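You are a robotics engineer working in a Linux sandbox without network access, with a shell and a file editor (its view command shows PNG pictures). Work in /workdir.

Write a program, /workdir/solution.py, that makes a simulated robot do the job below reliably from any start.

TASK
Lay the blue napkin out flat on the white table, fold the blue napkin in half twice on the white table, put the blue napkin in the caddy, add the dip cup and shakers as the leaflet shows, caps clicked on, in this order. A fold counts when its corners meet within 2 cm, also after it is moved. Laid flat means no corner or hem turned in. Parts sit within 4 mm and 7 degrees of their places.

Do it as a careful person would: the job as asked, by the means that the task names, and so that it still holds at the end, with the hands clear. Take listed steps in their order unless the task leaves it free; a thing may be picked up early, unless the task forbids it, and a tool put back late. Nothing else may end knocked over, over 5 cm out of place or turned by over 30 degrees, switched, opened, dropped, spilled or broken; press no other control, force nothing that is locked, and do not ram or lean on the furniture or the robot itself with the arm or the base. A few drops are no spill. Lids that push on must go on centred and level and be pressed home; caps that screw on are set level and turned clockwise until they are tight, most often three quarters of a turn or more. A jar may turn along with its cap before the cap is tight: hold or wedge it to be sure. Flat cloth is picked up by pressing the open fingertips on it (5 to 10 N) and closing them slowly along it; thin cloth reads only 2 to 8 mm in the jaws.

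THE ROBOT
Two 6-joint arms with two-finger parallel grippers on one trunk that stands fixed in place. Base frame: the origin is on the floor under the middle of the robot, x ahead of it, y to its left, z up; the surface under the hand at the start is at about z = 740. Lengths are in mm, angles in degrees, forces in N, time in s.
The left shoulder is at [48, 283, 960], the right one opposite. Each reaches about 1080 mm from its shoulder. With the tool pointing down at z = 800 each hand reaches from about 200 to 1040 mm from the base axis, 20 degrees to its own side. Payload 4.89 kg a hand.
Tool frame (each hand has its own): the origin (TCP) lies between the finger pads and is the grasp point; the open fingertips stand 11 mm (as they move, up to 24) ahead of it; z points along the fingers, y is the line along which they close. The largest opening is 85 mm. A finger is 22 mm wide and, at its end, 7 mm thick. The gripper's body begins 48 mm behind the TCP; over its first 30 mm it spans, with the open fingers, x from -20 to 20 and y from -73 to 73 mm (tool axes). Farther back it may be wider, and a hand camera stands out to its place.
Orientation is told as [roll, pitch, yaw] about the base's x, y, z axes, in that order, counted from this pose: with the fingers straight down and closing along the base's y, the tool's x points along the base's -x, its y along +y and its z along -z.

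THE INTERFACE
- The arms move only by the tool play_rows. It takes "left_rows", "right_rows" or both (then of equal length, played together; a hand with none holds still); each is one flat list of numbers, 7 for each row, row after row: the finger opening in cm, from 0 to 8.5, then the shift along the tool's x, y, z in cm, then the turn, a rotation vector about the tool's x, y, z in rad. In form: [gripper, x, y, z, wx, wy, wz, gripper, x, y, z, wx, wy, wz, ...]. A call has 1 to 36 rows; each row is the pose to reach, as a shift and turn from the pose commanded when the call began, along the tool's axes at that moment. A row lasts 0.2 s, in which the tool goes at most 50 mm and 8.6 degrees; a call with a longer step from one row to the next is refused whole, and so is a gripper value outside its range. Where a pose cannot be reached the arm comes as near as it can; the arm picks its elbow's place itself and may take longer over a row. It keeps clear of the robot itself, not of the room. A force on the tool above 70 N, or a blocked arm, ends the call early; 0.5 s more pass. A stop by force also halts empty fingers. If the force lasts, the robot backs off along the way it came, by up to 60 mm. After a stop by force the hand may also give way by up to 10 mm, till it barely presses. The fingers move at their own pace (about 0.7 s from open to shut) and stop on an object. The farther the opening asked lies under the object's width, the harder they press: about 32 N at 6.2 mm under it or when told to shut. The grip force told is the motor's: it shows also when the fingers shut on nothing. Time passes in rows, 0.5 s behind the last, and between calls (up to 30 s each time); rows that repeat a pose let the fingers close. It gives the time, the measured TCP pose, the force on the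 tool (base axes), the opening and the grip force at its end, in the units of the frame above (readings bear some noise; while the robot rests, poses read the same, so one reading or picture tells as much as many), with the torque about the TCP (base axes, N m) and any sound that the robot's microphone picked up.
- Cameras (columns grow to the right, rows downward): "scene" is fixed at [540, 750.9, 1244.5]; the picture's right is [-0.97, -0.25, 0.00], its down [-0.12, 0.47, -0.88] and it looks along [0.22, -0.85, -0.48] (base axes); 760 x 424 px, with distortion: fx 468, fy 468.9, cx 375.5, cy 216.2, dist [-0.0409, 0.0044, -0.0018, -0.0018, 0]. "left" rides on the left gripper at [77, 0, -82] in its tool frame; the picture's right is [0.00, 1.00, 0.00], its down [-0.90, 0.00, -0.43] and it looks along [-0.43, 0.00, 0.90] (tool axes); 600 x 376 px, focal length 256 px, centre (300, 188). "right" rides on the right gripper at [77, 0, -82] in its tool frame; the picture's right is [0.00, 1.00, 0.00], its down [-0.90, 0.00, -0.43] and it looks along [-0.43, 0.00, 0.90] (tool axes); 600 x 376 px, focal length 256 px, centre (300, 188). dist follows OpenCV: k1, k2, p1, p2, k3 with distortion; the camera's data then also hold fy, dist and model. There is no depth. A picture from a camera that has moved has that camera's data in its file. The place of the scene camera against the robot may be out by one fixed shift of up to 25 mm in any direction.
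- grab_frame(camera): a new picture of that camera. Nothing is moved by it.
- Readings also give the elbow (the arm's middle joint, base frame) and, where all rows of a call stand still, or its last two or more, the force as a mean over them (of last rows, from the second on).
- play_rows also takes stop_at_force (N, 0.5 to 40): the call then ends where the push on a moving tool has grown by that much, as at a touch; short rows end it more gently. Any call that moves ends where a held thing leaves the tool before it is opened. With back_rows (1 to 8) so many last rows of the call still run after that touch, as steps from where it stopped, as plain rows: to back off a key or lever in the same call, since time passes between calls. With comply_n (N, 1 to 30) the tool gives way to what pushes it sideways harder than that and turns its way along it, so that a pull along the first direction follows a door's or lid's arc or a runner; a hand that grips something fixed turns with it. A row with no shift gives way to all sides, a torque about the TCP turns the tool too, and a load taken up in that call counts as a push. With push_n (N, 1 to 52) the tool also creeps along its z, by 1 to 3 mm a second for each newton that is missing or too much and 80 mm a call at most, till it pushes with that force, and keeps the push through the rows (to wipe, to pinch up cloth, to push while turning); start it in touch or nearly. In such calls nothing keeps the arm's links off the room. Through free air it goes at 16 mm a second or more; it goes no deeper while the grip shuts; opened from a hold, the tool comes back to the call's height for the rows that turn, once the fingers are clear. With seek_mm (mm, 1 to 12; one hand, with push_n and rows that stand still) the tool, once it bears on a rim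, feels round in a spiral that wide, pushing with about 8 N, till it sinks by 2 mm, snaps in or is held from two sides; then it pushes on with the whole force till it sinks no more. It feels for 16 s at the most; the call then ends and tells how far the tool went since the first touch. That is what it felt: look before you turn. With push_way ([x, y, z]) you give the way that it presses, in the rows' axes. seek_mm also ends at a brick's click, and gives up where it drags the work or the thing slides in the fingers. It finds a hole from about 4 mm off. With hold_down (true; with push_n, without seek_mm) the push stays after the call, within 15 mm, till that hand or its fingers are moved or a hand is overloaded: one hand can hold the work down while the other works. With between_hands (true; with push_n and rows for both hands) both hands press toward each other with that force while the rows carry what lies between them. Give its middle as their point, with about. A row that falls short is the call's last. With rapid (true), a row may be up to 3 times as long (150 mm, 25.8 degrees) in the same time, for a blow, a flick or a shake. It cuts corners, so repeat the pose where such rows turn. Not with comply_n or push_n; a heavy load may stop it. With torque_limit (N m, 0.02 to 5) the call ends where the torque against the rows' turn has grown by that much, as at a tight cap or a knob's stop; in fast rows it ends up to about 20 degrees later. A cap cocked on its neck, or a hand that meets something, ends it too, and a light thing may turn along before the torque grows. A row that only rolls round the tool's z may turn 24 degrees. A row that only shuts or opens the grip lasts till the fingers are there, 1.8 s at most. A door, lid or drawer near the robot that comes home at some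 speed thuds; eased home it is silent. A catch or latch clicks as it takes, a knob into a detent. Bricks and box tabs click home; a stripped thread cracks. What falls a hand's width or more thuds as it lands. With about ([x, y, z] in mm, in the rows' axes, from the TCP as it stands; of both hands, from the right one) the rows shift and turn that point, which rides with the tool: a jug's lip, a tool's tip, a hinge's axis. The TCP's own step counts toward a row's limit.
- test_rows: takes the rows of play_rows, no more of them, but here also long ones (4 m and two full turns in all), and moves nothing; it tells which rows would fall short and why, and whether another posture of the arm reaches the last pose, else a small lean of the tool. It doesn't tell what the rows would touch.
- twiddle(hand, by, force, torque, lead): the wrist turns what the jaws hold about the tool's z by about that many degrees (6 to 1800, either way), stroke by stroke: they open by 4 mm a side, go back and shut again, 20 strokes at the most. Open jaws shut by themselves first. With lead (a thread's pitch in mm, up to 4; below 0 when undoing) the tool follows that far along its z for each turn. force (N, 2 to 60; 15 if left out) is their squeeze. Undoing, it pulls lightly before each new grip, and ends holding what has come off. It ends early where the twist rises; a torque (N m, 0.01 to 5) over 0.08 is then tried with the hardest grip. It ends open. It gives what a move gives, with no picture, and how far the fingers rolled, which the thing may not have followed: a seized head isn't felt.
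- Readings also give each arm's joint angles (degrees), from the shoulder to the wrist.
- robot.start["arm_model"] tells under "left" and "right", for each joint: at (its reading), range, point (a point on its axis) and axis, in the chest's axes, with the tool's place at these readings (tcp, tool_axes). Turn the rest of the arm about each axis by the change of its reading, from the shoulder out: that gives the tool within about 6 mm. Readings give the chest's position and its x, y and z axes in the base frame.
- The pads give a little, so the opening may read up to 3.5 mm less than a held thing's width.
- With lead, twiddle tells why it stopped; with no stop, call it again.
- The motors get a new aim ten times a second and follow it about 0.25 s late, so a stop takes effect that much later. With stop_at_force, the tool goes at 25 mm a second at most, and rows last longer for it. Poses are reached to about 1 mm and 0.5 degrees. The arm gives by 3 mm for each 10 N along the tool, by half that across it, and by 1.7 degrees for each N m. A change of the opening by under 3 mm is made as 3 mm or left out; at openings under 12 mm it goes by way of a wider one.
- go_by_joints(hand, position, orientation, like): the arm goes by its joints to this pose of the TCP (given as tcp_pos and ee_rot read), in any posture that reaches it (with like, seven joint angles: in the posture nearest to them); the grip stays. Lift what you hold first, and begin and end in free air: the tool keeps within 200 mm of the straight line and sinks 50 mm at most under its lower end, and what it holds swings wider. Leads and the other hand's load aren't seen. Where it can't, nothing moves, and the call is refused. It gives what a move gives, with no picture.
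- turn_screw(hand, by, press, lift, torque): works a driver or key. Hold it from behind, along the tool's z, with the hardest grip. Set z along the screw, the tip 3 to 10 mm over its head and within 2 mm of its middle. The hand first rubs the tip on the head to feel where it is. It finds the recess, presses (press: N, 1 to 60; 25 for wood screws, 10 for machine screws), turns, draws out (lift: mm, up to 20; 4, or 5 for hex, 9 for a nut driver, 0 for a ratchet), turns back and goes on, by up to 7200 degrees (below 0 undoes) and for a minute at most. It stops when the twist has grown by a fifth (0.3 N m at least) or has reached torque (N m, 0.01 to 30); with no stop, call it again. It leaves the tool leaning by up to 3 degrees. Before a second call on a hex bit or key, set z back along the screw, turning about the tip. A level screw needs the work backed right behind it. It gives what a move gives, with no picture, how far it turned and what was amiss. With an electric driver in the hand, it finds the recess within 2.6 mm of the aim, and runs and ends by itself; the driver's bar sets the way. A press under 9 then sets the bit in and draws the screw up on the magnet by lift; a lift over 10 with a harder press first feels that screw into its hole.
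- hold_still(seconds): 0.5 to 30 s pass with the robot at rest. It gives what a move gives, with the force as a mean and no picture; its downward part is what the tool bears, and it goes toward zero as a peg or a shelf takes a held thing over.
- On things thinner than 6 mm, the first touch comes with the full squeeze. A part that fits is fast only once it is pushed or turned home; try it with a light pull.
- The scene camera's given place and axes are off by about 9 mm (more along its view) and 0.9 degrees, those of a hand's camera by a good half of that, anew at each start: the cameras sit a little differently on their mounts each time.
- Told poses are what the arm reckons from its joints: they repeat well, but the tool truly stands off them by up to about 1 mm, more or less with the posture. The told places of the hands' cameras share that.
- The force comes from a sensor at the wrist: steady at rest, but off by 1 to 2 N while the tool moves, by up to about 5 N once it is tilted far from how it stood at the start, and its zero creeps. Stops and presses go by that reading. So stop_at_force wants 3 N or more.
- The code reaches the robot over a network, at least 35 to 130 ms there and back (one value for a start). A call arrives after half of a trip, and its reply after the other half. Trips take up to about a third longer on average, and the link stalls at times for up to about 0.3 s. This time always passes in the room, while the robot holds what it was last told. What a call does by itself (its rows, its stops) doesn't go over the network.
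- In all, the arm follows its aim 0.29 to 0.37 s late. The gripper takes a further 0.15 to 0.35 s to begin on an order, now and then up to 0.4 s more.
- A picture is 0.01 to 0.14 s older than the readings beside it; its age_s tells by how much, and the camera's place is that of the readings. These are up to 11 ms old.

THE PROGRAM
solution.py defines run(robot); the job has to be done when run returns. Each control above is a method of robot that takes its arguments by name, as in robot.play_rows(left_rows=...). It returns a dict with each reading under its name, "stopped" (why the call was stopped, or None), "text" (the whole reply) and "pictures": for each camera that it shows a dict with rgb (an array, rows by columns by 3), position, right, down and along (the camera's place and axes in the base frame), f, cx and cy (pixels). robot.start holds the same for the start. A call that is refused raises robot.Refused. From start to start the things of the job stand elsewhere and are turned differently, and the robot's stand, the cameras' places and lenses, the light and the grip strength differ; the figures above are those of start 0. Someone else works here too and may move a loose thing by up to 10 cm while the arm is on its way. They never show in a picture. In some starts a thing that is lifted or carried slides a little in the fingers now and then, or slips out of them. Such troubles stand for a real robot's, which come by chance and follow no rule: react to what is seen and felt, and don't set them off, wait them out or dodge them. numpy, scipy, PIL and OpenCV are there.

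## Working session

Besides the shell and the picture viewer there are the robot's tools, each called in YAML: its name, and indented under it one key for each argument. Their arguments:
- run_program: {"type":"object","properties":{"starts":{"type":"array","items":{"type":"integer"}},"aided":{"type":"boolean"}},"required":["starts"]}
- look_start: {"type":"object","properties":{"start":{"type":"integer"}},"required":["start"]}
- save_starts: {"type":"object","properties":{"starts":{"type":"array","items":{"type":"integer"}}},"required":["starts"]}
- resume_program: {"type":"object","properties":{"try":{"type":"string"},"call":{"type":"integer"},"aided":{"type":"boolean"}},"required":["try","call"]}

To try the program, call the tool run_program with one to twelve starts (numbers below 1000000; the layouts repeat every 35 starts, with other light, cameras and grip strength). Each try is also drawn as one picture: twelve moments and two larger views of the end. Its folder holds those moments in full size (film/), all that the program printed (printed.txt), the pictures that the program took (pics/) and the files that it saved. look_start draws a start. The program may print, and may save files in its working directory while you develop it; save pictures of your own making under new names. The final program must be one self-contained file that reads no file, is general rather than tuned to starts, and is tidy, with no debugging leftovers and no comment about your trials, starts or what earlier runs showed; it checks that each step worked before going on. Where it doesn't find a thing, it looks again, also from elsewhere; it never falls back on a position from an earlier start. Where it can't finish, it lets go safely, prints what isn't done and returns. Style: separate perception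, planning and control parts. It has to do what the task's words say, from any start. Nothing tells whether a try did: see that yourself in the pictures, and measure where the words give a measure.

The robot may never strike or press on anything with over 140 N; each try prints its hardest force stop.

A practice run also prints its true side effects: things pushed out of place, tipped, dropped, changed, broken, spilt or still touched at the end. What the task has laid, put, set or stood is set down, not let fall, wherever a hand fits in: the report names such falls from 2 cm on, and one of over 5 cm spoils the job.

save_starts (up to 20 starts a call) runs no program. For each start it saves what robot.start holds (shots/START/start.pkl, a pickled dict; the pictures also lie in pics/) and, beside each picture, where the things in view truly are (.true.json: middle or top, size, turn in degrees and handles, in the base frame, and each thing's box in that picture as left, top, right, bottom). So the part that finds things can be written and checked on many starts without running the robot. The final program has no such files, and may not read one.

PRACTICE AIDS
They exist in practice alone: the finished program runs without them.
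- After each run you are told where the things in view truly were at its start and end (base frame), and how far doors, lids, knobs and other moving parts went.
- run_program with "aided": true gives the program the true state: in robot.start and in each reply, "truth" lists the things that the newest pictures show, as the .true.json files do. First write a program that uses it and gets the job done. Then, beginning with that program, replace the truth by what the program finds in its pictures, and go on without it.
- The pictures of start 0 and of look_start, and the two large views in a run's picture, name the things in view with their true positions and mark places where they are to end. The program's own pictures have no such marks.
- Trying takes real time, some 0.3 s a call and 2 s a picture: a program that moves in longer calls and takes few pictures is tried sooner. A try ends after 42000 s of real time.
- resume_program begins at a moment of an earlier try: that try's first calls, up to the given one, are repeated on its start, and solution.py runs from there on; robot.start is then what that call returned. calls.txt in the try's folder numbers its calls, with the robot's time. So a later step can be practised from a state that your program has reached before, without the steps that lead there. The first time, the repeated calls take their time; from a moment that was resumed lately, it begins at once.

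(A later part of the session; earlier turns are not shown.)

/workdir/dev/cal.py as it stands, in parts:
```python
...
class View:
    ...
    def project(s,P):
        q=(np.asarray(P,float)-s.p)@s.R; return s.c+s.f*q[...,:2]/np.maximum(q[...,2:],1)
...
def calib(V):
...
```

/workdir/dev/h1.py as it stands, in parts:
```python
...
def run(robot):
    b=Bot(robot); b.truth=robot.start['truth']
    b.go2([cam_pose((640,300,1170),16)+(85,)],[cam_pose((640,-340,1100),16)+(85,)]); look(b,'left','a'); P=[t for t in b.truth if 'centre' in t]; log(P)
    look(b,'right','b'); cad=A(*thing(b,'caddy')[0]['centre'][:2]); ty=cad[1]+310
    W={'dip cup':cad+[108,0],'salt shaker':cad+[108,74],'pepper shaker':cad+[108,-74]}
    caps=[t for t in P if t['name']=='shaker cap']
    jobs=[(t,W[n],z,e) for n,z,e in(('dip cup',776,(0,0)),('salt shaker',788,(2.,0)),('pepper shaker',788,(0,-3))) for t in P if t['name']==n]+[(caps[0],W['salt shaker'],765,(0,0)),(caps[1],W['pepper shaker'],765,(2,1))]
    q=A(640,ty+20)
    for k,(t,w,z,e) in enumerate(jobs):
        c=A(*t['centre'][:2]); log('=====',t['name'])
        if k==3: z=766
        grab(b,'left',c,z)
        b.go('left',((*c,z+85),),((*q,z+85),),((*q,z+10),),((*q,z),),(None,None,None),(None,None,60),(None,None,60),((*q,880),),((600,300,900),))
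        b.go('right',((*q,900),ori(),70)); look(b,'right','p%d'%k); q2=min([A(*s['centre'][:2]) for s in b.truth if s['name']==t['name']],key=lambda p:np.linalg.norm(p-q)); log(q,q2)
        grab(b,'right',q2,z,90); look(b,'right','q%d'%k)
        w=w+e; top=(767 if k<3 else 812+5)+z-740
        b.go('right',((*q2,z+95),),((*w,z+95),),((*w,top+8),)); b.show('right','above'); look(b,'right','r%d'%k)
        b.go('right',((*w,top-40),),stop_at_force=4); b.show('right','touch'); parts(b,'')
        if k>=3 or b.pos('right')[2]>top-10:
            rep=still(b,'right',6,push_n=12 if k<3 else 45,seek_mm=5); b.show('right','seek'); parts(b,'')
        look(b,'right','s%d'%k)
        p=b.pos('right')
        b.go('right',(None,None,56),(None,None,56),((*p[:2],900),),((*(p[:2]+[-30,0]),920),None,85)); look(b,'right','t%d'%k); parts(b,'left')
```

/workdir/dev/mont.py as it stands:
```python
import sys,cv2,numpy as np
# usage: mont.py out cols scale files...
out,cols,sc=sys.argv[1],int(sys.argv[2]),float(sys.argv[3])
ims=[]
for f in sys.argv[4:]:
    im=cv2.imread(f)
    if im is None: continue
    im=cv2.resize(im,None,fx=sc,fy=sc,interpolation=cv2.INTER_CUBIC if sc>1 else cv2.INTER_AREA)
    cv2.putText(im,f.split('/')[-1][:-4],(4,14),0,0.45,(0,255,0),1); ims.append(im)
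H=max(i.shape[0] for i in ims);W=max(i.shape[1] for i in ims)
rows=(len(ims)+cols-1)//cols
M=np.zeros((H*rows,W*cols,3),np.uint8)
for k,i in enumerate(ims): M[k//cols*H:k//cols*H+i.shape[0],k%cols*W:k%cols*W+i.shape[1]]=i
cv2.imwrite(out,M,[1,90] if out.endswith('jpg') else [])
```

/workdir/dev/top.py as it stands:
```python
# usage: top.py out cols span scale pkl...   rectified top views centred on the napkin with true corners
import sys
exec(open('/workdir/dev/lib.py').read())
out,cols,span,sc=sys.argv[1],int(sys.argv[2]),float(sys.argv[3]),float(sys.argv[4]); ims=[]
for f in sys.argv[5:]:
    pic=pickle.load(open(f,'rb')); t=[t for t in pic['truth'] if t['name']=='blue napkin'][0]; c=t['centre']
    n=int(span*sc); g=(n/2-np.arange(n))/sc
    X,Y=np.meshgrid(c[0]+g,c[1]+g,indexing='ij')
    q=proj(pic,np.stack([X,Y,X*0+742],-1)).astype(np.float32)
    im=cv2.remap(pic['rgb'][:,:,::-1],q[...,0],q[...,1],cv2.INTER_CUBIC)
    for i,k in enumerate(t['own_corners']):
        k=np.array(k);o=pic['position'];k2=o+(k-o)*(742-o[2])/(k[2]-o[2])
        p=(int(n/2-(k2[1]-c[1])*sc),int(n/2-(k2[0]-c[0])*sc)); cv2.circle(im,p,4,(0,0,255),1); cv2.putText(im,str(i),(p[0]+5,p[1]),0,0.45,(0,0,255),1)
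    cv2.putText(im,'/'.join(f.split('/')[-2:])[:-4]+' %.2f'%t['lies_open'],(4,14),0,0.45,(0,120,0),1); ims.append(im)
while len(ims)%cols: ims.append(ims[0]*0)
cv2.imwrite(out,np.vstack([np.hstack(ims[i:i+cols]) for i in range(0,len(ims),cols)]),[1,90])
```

```bash
cd /workdir && sed -n '2,200p' runs/024_start18/log.txt | cut -c1-230 | sed "s/'shaker cap'/cap/g; s/ shaker//g" | grep -v "^[pqrst][0-9] clock" ; python3 dev/mont.py dev/a.jpg 3 0.8 runs/024_start18/{q1,r1,t2,q3,s3,t4}.png
```

```text
[{'name': 'blue napkin', 'centre': [646.0, -365.0, 748.0], 'corners': [[729.0, -279.0, 755.0], [565.0, -278.0, 747.0], [567.0, -445.0, 756.0], [733.0, -442.0, 751.0]], 'top_z': 758.0, 'own_corners': [[567.0, -445.0, 756.0], [569.0
b clock 163.4 real 209 {'own_corners': [[567.0, -445.0, 756.0], [569.0, -444.0, 754.0], [569.0, -444.0, 751.0], [567.0, -438.0, 746.0]], 'lies_open': 0.26, 'top_z': 758.0}
===== dip cup
grabbed left t 168.4 p [610.2, 416.4, 777.1] r [0.3, -0.2, 0.1] F [0.4, 0.3, 0.1] w 39.6 gf 22.3
[640. -35.] [638. -35.]
grabbed right t 184.9 p [638.6, -34.8, 775.8] r [-0.3, 0.0, 89.9] F [0.2, 0.1, 1.4] w 39.6 gf 21.7
above right t 188.6 p [796.9, -365.2, 810.1] r [-0.1, -0.1, 89.9] F [-0.4, -0.1, 0.5] w 39.6 gf 21.9
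   note: stopped in row 2 (right hand): the force on the tool changed by as much as was asked; the commanded pose now lies on the row's line, as far along as the tool got
touch right t 190.7 p [797.0, -365.2, 788.6] r [0.0, -0.1, 89.8] F [-0.6, -0.2, 0.7] w 39.6 gf 22.0
 [('salt', [596.0, 304.0, 775.0], 0), ('pepper', [801.0, 415.0, 775.0], 0), ('dip cup', [797.0, -366.0, 775.0], 0), (cap, [754.0, 309.0, 748.0], 0), (cap, [677.0, 330.0, 748.0], 0), ('caddy', [689.0
left [('salt', [596.0, 304.0, 775.0], 0), ('pepper', [801.0, 415.0, 775.0], 0), ('dip cup', [797.0, -366.0, 770.0], 0), (cap, [754.0, 309.0, 748.0], 0), (cap, [677.0, 330.0, 748.0], 0), ('caddy', [6
===== salt
grabbed left t 198.9 p [595.6, 304.4, 787.8] r [0.0, 0.0, 0.1] F [0.1, -0.1, 0.4] w 39.2 gf 16.7
[640. -35.] [639. -35.]
grabbed right t 214.9 p [639.2, -34.7, 788.2] r [-0.1, -0.4, 90.0] F [0.7, 0.0, 1.0] w 39.6 gf 17.7
above right t 218.2 p [798.8, -291.4, 823.0] r [-0.1, -0.4, 90.0] F [0.3, 0.1, -0.4] w 39.6 gf 17.3
   note: stopped in row 1 (right hand): the force on the tool changed by as much as was asked; the commanded pose now lies on the row's line, as far along as the tool got
touch right t 219.8 p [798.8, -291.2, 812.7] r [0.0, -0.4, 90.0] F [-0.9, 0.2, 0.7] w 39.6 gf 17.4
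 [('salt', [799.0, -292.0, 800.0], 0), ('pepper', [801.0, 415.0, 775.0], 0), ('dip cup', [797.0, -366.0, 770.0], 0), (cap, [754.0, 309.0, 748.0], 0), (cap, [677.0, 330.0, 748.0], 0), ('caddy', [689.
   note: the right tool went since the first touch: [-0.5, -0.4, -16.8]
   note: stopped in row 6 (right hand): it sank and bears again, or is held from two sides; the commanded pose is now the measured one
seek right t 224.3 p [798.2, -291.5, 795.9] r [0.1, -0.5, 90.0] F [0.5, -0.1, 3.1] w 39.6 gf 17.5
 [('salt', [798.0, -292.0, 783.0], 0), ('pepper', [801.0, 415.0, 775.0], 0), ('dip cup', [797.0, -366.0, 770.0], 0), (cap, [754.0, 309.0, 748.0], 0), (cap, [677.0, 330.0, 748.0], 0), ('caddy', [689.
left [('salt', [798.0, -292.0, 783.0], 0), ('pepper', [801.0, 415.0, 775.0], 0), ('dip cup', [797.0, -366.0, 770.0], 0), (cap, [754.0, 309.0, 748.0], 0), (cap, [677.0, 330.0, 748.0], 0), ('caddy', [
===== pepper
grabbed left t 232.5 p [801.2, 414.7, 788.2] r [0.0, 0.1, 0.1] F [-0.1, 0.2, 0.4] w 38.9 gf 17.3
[640. -35.] [639. -35.]
grabbed right t 248.9 p [638.5, -35.4, 787.7] r [0.3, 0.2, 90.2] F [0.0, -0.1, 0.6] w 39.6 gf 22.8
above right t 252.8 p [794.9, -442.6, 821.3] r [0.2, 0.2, 90.2] F [-0.2, 0.1, -0.6] w 39.6 gf 22.1
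   note: stopped in row 1 (right hand): the force on the tool changed by as much as was asked; the commanded pose now lies on the row's line, as far along as the tool got
touch right t 254.5 p [796.3, -441.7, 812.4] r [0.2, 0.2, 90.1] F [0.9, 0.5, 0.6] w 39.6 gf 22.1
 [('salt', [798.0, -292.0, 783.0], 0), ('pepper', [796.0, -441.0, 800.0], 0), ('dip cup', [797.0, -366.0, 770.0], 0), (cap, [754.0, 309.0, 748.0], 0), (cap, [677.0, 330.0, 748.0], 0), ('caddy', [689
   note: the right tool went since the first touch: [1.1, 0.7, -17.2]
   note: stopped in row 6 (right hand): it sank and bears again, or is held from two sides; the commanded pose is now the measured one
seek right t 257.7 p [797.1, -441.0, 795.6] r [0.1, -0.4, 90.1] F [0.2, -0.3, 1.7] w 39.6 gf 22.3
 [('salt', [798.0, -292.0, 783.0], 0), ('pepper', [797.0, -440.0, 783.0], 0), ('dip cup', [797.0, -366.0, 770.0], 0), (cap, [754.0, 309.0, 748.0], 0), (cap, [677.0, 330.0, 748.0], 0), ('caddy', [689
left [('salt', [798.0, -292.0, 783.0], 0), ('pepper', [797.0, -440.0, 783.0], 0), ('dip cup', [797.0, -366.0, 770.0], 0), (cap, [754.0, 309.0, 748.0], 0), (cap, [677.0, 330.0, 748.0], 0), ('caddy', 
===== cap
grabbed left t 265.5 p [754.4, 308.9, 765.9] r [0.1, 0.0, 0.1] F [0.0, 0.3, 0.5] w 38.5 gf 17.2
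[640. -35.] [639. -35.]
grabbed right t 281.2 p [638.8, -35.3, 765.6] r [0.2, -0.1, 89.8] F [-0.3, -0.6, 1.2] w 38.5 gf 17.5
above right t 284.3 p [796.9, -290.6, 852.2] r [0.2, 0.0, 89.8] F [0.4, 0.0, 0.9] w 38.5 gf 17.4
   note: stopped in row 1 (right hand): the force on the tool changed by as much as was asked; the commanded pose now lies on the row's line, as far along as the tool got
touch right t 285.8 p [797.1, -290.7, 843.0] r [0.2, -0.1, 89.8] F [-0.1, 0.0, 0.3] w 38.5 gf 17.1
 [('salt', [798.0, -292.0, 783.0], 0), ('pepper', [797.0, -440.0, 783.0], 0), ('dip cup', [797.0, -366.0, 770.0], 0), (cap, [797.0, -290.0, 825.0], 3), (cap, [677.0, 330.0, 748.0], 0), ('caddy', [68
   note: the right tool went since the first touch: [-0.7, -1.2, -52.5]
   note: stopped in row 6 (right hand): it sank and bears again, or is held from two sides; the commanded pose is now the measured one
seek right t 292.9 p [797.2, -292.1, 788.6] r [0.0, 0.0, 89.6] F [-3.3, 0.4, 5.1] w 39.6 gf 23.7
 [('salt', [797.0, -292.0, 783.0], 0), ('pepper', [797.0, -440.0, 783.0], 0), ('dip cup', [797.0, -366.0, 770.0], 0), (cap, [797.0, -292.0, 817.0], 0), (cap, [677.0, 330.0, 748.0], 0), ('caddy', [68
left [('salt', [797.0, -292.0, 783.0], 0), ('pepper', [797.0, -440.0, 783.0], 0), ('dip cup', [797.0, -366.0, 770.0], 0), (cap, [797.0, -292.0, 817.0], 0), (cap, [677.0, 330.0, 748.0], 0), ('caddy',
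===== cap
grabbed left t 300.7 p [677.0, 329.9, 764.4] r [0.0, 0.1, 0.1] F [0.0, 0.5, 0.8] w 38.5 gf 17.1
[640. -35.] [640. -35.]
grabbed right t 316.9 p [640.4, -35.2, 764.9] r [-0.3, -0.1, 89.9] F [-0.2, 0.0, 0.5] w 38.5 gf 16.8
above right t 320.5 p [798.3, -438.4, 848.7] r [-0.3, -0.1, 89.9] F [0.6, 0.3, 1.0] w 38.5 gf 17.8
   note: stopped in row 1 (right hand): the force on the tool changed by as much as was asked; the commanded pose now lies on the row's line, as far along as the tool got
touch right t 322.0 p [799.0, -438.1, 841.8] r [-0.3, -0.1, 89.9] F [-0.5, 0.6, 0.9] w 38.5 gf 17.1
 [('salt', [797.0, -292.0, 783.0], 0), ('pepper', [797.0, -440.0, 783.0], 0), ('dip cup', [797.0, -366.0, 770.0], 0), (cap, [797.0, -292.0, 817.0], 0), (cap, [799.0, -438.0, 826.0], 5), ('caddy', [6
   note: the right tool went since the first touch: [-2.1, -0.4, -51.4]
   note: heard: snap
   note: stopped in row 6 (right hand): it sank and bears again, or is held from two sides; the commanded pose is now the measured one
seek right t 329.6 p [796.3, -438.6, 789.0] r [0.0, -0.8, 89.6] F [-2.9, 1.6, 5.0] w 39.6 gf 21.0
 [('salt', [797.0, -292.0, 783.0], 0), ('pepper', [796.0, -440.0, 783.0], 0), ('dip cup', [797.0, -366.0, 770.0], 0), (cap, [797.0, -292.0, 817.0], 0), (cap, [796.0, -440.0, 816.0], 0), ('caddy', [6
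left [('salt', [797.0, -292.0, 783.0], 0), ('pepper', [796.0, -439.0, 783.0], 0), ('dip cup', [797.0, -366.0, 770.0], 0), (cap, [797.0, -292.0, 817.0], 0), (cap, [796.0, -439.0, 816.0], 0), ('caddy'
```

View /workdir/dev/a.jpg

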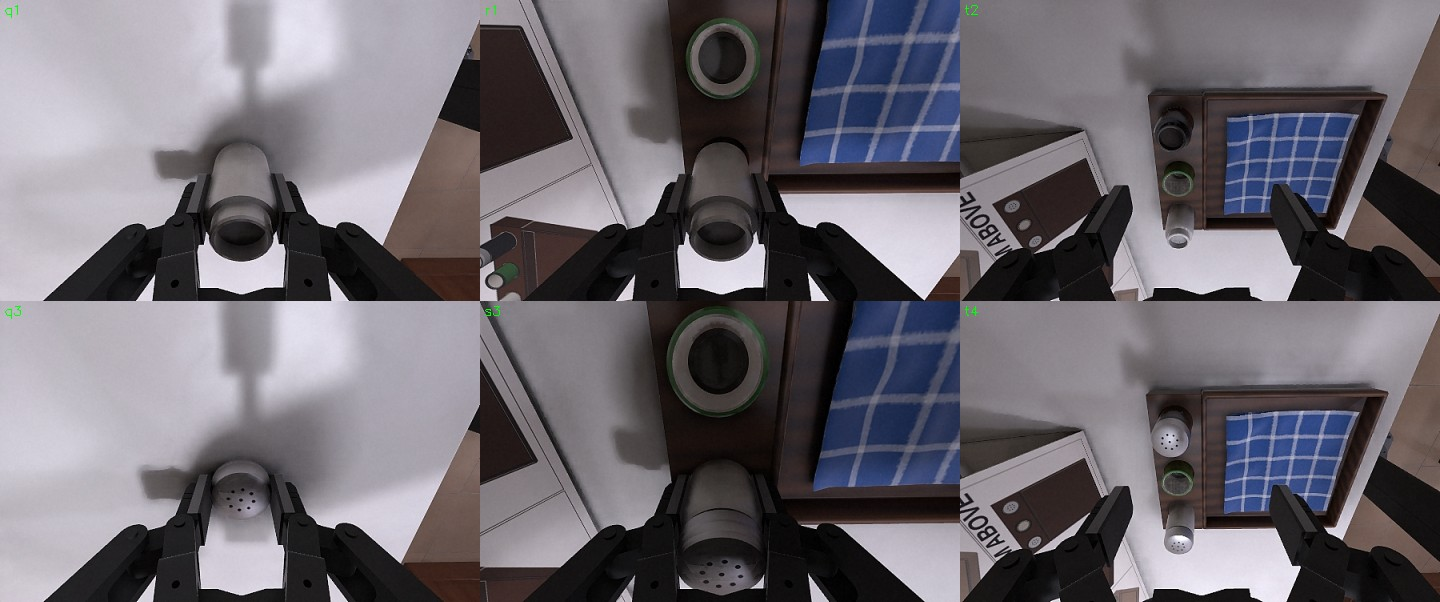

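```bash
cd /workdir && ls runs/009_start1 runs/010_start1 | tr '\n' ' '; python3 dev/top.py dev/a.jpg 7 520 0.42 runs/009*/e_tri.pkl runs/010*/e_tri.pkl $(ls runs/009*/*flat*.pkl runs/010*/j_flat.pkl)
```

```text
runs/009_start1: a0.pkl a0.png a1.pkl a1.png c_kite.pkl c_kite.png calls.txt d_hang.pkl d_hang.png d_laid.pkl d_laid.png e_tri.pkl e_tri.png film film.png log.txt pics printed.txt solution.py  runs/010_start1: a0.pkl a0.png a1.pkl a1.png c_kite.pkl c_kite.png calls.txt d_hang.pkl d_hang.png d_laid.pkl d_laid.png e_tri.pkl e_tri.png f_pinch_l.pkl f_pinch_l.png f_pinch_r.pkl f_pinch_r.png film film.png g_laid_l.pkl g_laid_l.png g_laid_r.pkl g_laid_r.png h_open_l.pkl h_open_l.png h_open_r.pkl h_open_r.png i_up_l.pkl i_up_l.png i_up_r.pkl i_up_r.png j_flat.pkl j_flat.png log.txt pics printed.txt solution.py ls: cannot access 'runs/009*/*flat*.pkl': No such file or directory
```

View /workdir/dev/a.jpg

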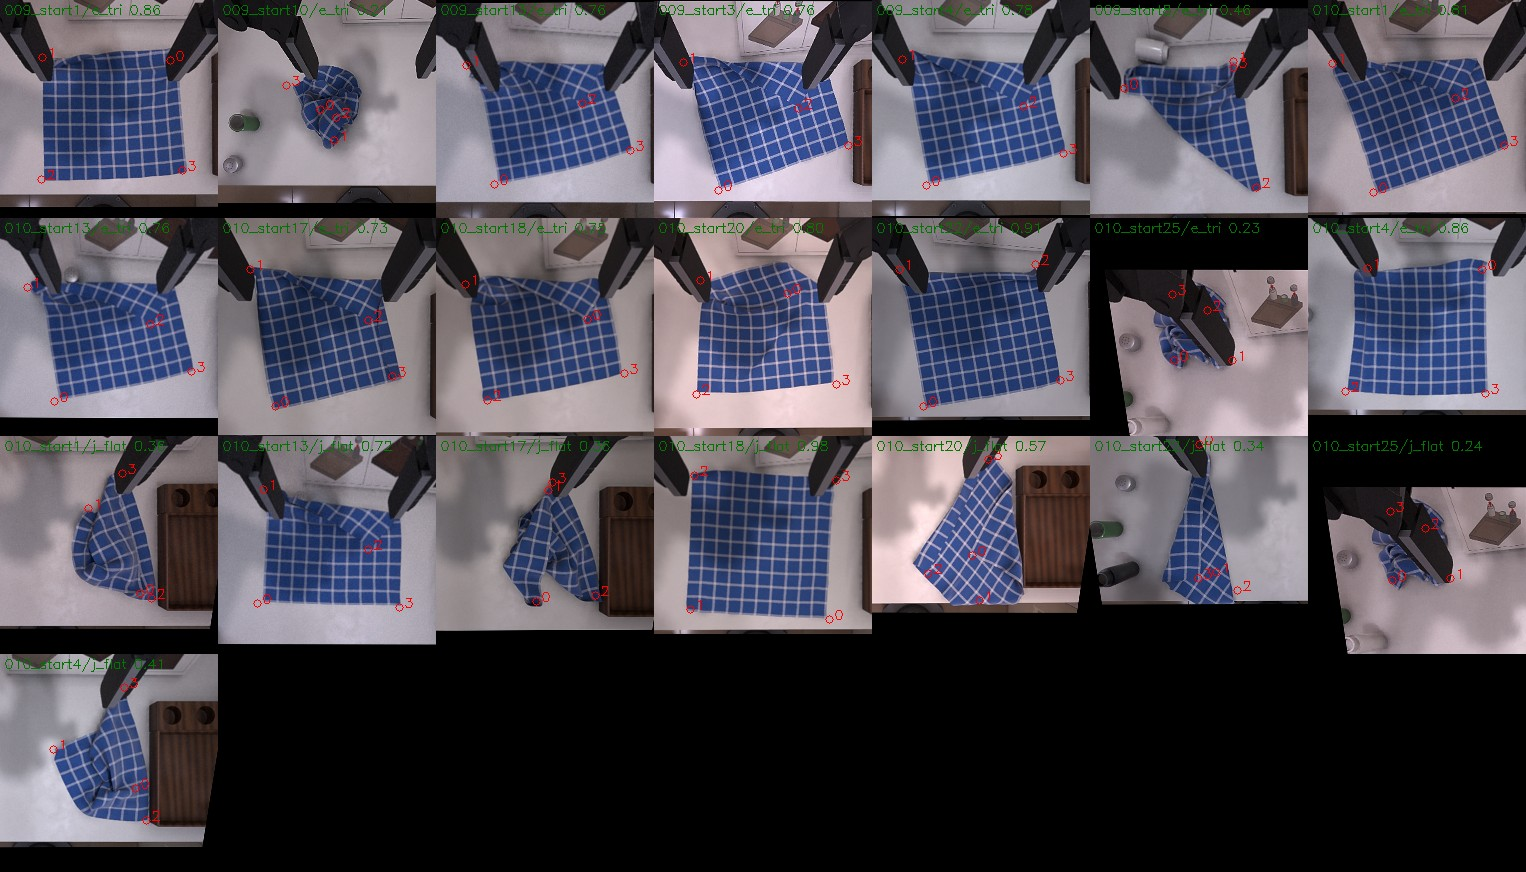

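```bash
cd /workdir && cat > dev/m2.py <<'E'
import sys,pickle,glob,numpy as np,cv2
sys.path.insert(0,'dev')
from cal import View,calib
np.set_printoptions(precision=2,suppress=True,linewidth=220)
def rect(v,c,z,span,sc):
    n=int(span*sc); g=(np.arange(n)-(n-1)/2)/sc
    X,Y=np.meshgrid(c[0]+g,c[1]+g,indexing='ij'); q=v.project(np.stack([X,Y,X*0+z],-1)).astype(np.float32)
    return cv2.remap(v.rgb,q[...,0],q[...,1],cv2.INTER_CUBIC)
v=View(pickle.load(open('runs/010_start18/j_flat.pkl','rb')))
K=np.array([t for t in v.truth if t['name']=='blue napkin'][0]['own_corners']); c=K.mean(0); print(K)
im=rect(v,c,742,400,1).astype(float); k=(im[...,2]-im[...,0])/(im.sum(2)+30)
for a in(k[15:55:2,190:200].mean(1),k[345:385:2,190:200].mean(1),k[185:195,15:55:2].mean(0),k[185:195,345:385:2].mean(0)): print(a)
M={}
rows=[]
for s in(1,2,3,4,5,7,8,9,13,14,19,24):
    V=[View(pickle.load(open(f'runs/023_start{s}/l{i}.pkl','rb'))) for i in range(6)]
    m=M[s]=calib(V)[0]
    im=V[0].rgb.astype(float); k=(im[...,2]-im[...,0])/(im.sum(2)+30); print(s,'table k',np.percentile(k[80:230,100:500],[5,30,50,70,98]))
    if s not in(1,3,9,14): continue
    row=[]
    for i in range(5):
        v=View(pickle.load(open(f'runs/007_start{s}/part{i}.pkl','rb')),m)
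        T=[t for t in v.truth if t['name'] in('salt shaker','shaker cap','pepper shaker','dip cup')]
        t=min(T,key=lambda t:np.linalg.norm(v.project(t['centre'])-[300,190]))
        r=rect(v,t['centre'],t['foot_top_z'][1],60,4)[:,:,::-1].copy()
        for rr in(10,15,20):
            for a in range(0,360,30): cv2.circle(r,(int(119.5+4*rr*np.cos(np.radians(a))+.5),int(119.5+4*rr*np.sin(np.radians(a))+.5)),1,(0,0,255),-1)
        row.append(r)
    rows.append(np.hstack(row))
cv2.imwrite('dev/b.jpg',np.vstack(rows),[1,92]); pickle.dump(M,open('dev/mounts.pkl','wb'))
E
python3 dev/m2.py
```

```text
[[ 530. -171.  745.]
 [ 550.  157.  741.]
 [ 864.  143.  754.]
 [ 850. -181.  759.]]
[-0.02 -0.02 -0.02 -0.02 -0.02 -0.02 -0.02 -0.02 -0.02 -0.02 -0.02 -0.01  0.03  0.06  0.12  0.27  0.29  0.29  0.29  0.29]
[ 0.05  0.07  0.15  0.22  0.23  0.23  0.21  0.21  0.22  0.22  0.21  0.21  0.21  0.21  0.18  0.09  0.01 -0.02 -0.03 -0.03]
[-0.02 -0.02 -0.02 -0.02 -0.02 -0.02 -0.02 -0.02 -0.02 -0.02 -0.02 -0.02 -0.    0.03  0.06  0.13  0.25  0.28  0.29  0.29]
[ 0.04  0.09  0.15  0.16  0.16  0.16  0.16  0.16  0.16  0.16  0.16  0.16  0.16  0.15  0.09  0.01 -0.02 -0.02 -0.02 -0.02]
1 table k [-0.02 -0.01 -0.01  0.    0.11]
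2 table k [-0.06 -0.05 -0.04 -0.04  0.01]
3 table k [-0.06  0.    0.01  0.01  0.25]
4 table k [-0.    0.01  0.02  0.02  0.28]
5 table k [-0.08 -0.01 -0.    0.    0.13]
7 table k [-0.06  0.02  0.02  0.03  0.12]
8 table k [0.01 0.01 0.01 0.01 0.16]
9 table k [-0.01  0.    0.    0.    0.03]
13 table k [-0.06  0.01  0.02  0.02  0.04]
14 table k [-0.11 -0.02 -0.02 -0.02  0.19]
19 table k [-0.09 -0.01 -0.01 -0.01  0.01]
24 table k [-0.    0.    0.01  0.01  0.1 ]
```

View /workdir/dev/b.jpg

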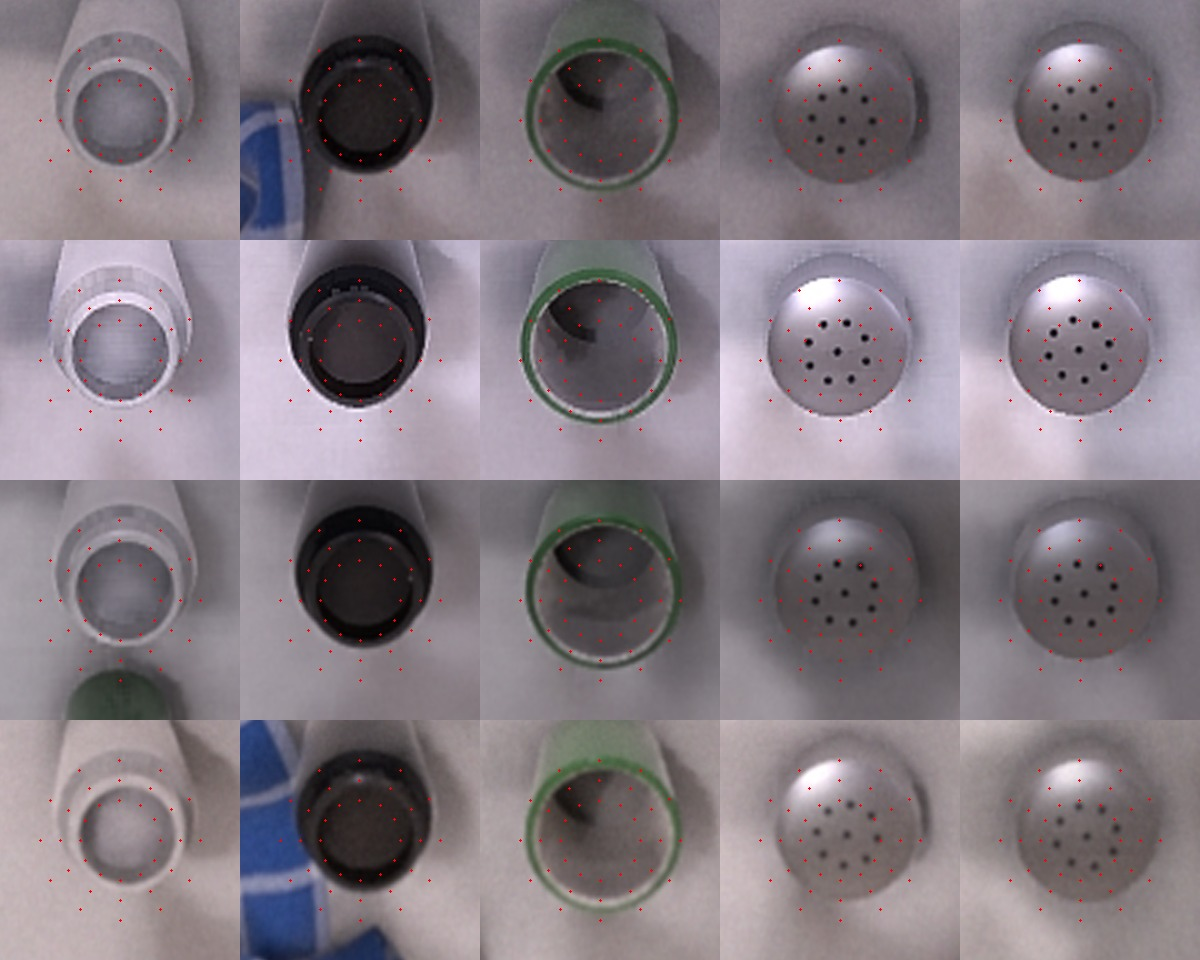

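```bash
cd /workdir && python3 - <<'E'
import json,glob,numpy as np
for s in range(35):
    T={}
    L=[]
    for f in glob.glob(f'shots/{s}/pics/*.true.json'):
        j=json.load(open(f)); j=j if isinstance(j,list) else j.get('things',j)
        for t in j:
            if 'centre' in t or t['name']=='white table': T[t['name'],tuple(t.get('centre',[0]))]=t
    g=lambda n:[t for (k,_),t in T.items() if k==n]
    ty=g('white table')[0]['top'][1]; lf=g('caddy leaflet')[0]; a=np.radians(lf['yaw']); u=np.array([np.cos(a),np.sin(a)]); n=np.array([-u[1],u[0]])
    c=np.array(lf['centre'][:2])-n*lf['size'][1]/2
    e=[(c+k*u*210-[0,ty]).round().astype(int).tolist() for k in(1,-1)]
    P=sorted([(int(t['centre'][1]-ty),int(t['centre'][0]),t['name'][0] if 'cap' not in t['name'] else 'c') for n in('salt shaker','pepper shaker','dip cup','shaker cap') for t in g(n)])
    nc=g('blue napkin')[0]['centre']
    print(s,int(ty),'foot',e,'nap',int(nc[0]),int(nc[1]-ty),' '.join(f'{k}{x},{y}' for y,x,k in P))
E
```

```text
0 -55 foot [[863, -265], [922, 151]] nap 830 265 d674,97 s685,186 c569,268 c610,367 p832,389Traceback (most recent call last):
  File "<stdin>", line 10, in <module>
IndexError: list index out of range
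```

```bash
cd /workdir && python3 - <<'E'
import json,glob,numpy as np
for s in range(35):
    T={}
    for f in glob.glob(f'shots/{s}/pics/*.true.json'):
        j=json.load(open(f)); j=j if isinstance(j,list) else j.get('things',j)
        for t in j:
            if 'centre' in t or t['name']=='white table': T[t['name'],tuple(t.get('centre',[0]))]=t
    g=lambda n:[t for (k,_),t in T.items() if k==n]
    ty=g('white table')[0]['top'][1]; e=None
    for lf in g('caddy leaflet'):
        a=np.radians(lf['yaw']); u=np.array([np.cos(a),np.sin(a)]); n=np.array([-u[1],u[0]])
        c=np.array(lf['centre'][:2])-n*lf['size'][1]/2
        e=[(c+k*u*210-[0,ty]).round().astype(int).tolist() for k in(1,-1)]
    P=sorted([(int(t['centre'][1]-ty),int(t['centre'][0]),t['name'][0] if 'cap' not in t['name'] else 'c') for n in('salt shaker','pepper shaker','dip cup','shaker cap') for t in g(n)])
    nc=(g('blue napkin') or [{'centre':[0,ty]}])[0]['centre']
    print(s,int(ty),e,'nap',int(nc[0]),int(nc[1]-ty),' '.join(f'{k}{x},{y}' for y,x,k in P))
E
```

```text
0 -55 [[863, -265], [922, 151]] nap 830 265 d674,97 s685,186 c569,268 c610,367 p832,389
1 -55 None nap 853 271 s682,163 c568,199 p728,371 c815,480 d650,488
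2 -55 None nap 868 276 p587,176 c766,357 d563,360 c681,389 s717,473
3 -105 None nap 796 241 c607,198 c578,325 s846,383 d670,503 p553,518
4 -55 None nap 769 300 s583,130 c730,357 d655,375 p588,383 c732,519
5 -105 [[847, -336], [869, 84]] nap 845 300 d568,234 p657,283 s585,400 c668,406 c746,424
6 -55 [[846, -255], [912, 160]] nap 883 300 c590,190 s640,360 d728,371 p625,440 c760,486
7 -105 None nap 855 267 c618,70 p643,187 s744,489 d581,510 c759,552
8 45 None nap 843 328 s687,86 p648,264 d665,349 c534,412 c691,450
9 -55 [[846, -358], [846, 62]] nap 872 307 c680,79 d658,272 s578,273 c698,408 p590,425
10 -55 None nap 797 250 p616,263 d658,335 c557,379 s709,474 c629,507
11 -55 None nap 859 275 s714,158 c664,283 p724,394 d580,403 c634,491
12 -55 None nap 830 265 d621,140 p671,294 c596,305 s794,411 c568,512
13 -105 None nap 885 285 c604,224 c558,373 d777,416 p915,459 s721,504
14 -155 [[882, -266], [867, 154]] nap 822 294 c697,177 p728,379 d671,447 c589,502 s651,558
15 -5 None nap 830 265 s729,137 p610,228 c640,326 c911,404 d633,436
16 -5 None nap 798 281 s629,228 c656,334 c727,394 d880,415 p655,435
17 -55 [[946, -335], [931, 85]] nap 830 265 d636,92 s702,160 p569,310 c689,387 c623,447
18 -55 [[927, -369], [883, 49]] nap 830 265 d635,267 s596,359 c754,364 c677,385 p801,470
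19 -105 None nap 884 312 c730,122 d685,393 s614,425 p866,478 c565,532
20 -55 [[920, -292], [920, 128]] nap 803 257 p622,188 c649,285 d656,402 s571,443 c827,453
21 -55 None nap 866 280 p671,138 d600,200 c686,368 c797,410 s579,478
22 -5 None nap 769 200 p628,207 d633,276 c789,380 s615,515 c861,539
23 -55 None nap 849 282 c690,73 p666,293 c600,339 d816,375 s669,413
24 -5 [[854, -252], [861, 168]] nap 877 324 c668,164 s558,294 p661,354 c566,402 d804,450
25 -55 [[917, -249], [873, 169]] nap 847 293 p665,83 d641,191 c593,351 s666,372 c859,443
26 -55 None nap 842 294 s646,169 d662,258 c722,394 p674,479 c667,541
27 -55 None nap 830 265 s731,156 c636,378 p934,390 d916,456 c774,477
28 -105 None nap 853 327 s588,233 c678,234 d660,433 c760,456 p555,514
29 -55 None nap 850 292 d712,166 c630,301 p623,404 s767,408 c561,510
30 -55 None nap 856 270 s676,97 c612,195 d564,276 c714,364 p656,465
31 -155 None nap 849 272 d695,133 c640,246 p687,338 c574,383 s695,410
32 -55 [[881, -256], [852, 163]] nap 845 291 d604,194 c692,242 s575,270 p559,390 c638,486
33 -55 None nap 853 311 c561,156 c666,243 s569,335 p745,384 d653,507
34 45 None nap 846 337 s564,226 d651,300 c747,368 p557,409 c693,497
```

```bash
cd /workdir && for d in runs/010*; do echo $d $(grep variants $d/log.txt | cut -c1-16) $(grep pinched $d/log.txt | tail -2 | sed 's/.*\] w /w/' ) $(grep j_flat $d/log.txt | cut -d'{' -f2); done; python3 dev/mont.py dev/a.jpg 3 0.8 runs/010_start18/{f_pinch_l,f_pinch_r,g_laid_l,g_laid_r,i_up_l,i_up_r}.png
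```

```text
runs/010_start1 variants (1, 2) w0.0 gf 32.1 w1.9 gf 39.6 'own_corners': [[585.0, -211.0, 766.0], [777.0, -101.0, 749.0], [564.0, -254.0, 741.0], [858.0, -178.0, 753.0]], 'lies_open': 0.36, 'top_z': 782.0}
runs/010_start13 variants (5, 6) w0.0 gf 23.4 w0.0 gf 17.3 'own_corners': [[637.0, 135.0, 743.0], [901.0, 118.0, 752.0], [765.0, -127.0, 742.0], [628.0, -201.0, 741.0]], 'lies_open': 0.72, 'top_z': 773.0}
runs/010_start17 variants (7, 8) w0.9 gf 0.0 w0.9 gf 15.2 'own_corners': [[576.0, -103.0, 779.0], [825.0, -144.0, 741.0], [576.0, -256.0, 742.0], [838.0, -146.0, 756.0]], 'lies_open': 0.36, 'top_z': 779.0}
runs/010_start18 variants (2, 1) w2.2 gf 28.6 w0.7 gf 28.9 'own_corners': [[530.0, -171.0, 745.0], [550.0, 157.0, 741.0], [864.0, 143.0, 754.0], [850.0, -181.0, 759.0]], 'lies_open': 0.98, 'top_z': 759.0}
runs/010_start20 variants (4, 3) w0.0 gf 0.6 w1.5 gf 39.1 'own_corners': [[625.0, -144.0, 742.0], [481.0, -196.0, 664.0], [581.0, -41.0, 742.0], [850.0, -179.0, 752.0]], 'lies_open': 0.57, 'top_z': 782.0}
runs/010_start22 variants (8, 5) w1.6 gf 28.6 w0.0 gf 31.6 'own_corners': [[863.0, 186.0, 763.0], [569.0, 156.0, 741.0], [487.0, 120.0, 660.0], [555.0, 197.0, 743.0]], 'lies_open': 0.34, 'top_z': 763.0}
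runs/010_start25 variants (6, 7) w29.4 gf 0.2 w19.8 gf 0.0 'own_corners': [[807.0, 294.0, 741.0], [812.0, 155.0, 741.0], [932.0, 215.0, 741.0], [971.0, 298.0, 741.0]], 'lies_open': 0.24, 'top_z': 797.0}
runs/010_start4 variants (3, 4) w0.0 gf 25.5 w1.6 gf 31.9 'own_corners': [[634.0, -229.0, 741.0], [725.0, -32.0, 743.0], [556.0, -254.0, 741.0], [862.0, -189.0, 764.0]], 'lies_open': 0.41, 'top_z': 778.0}
```

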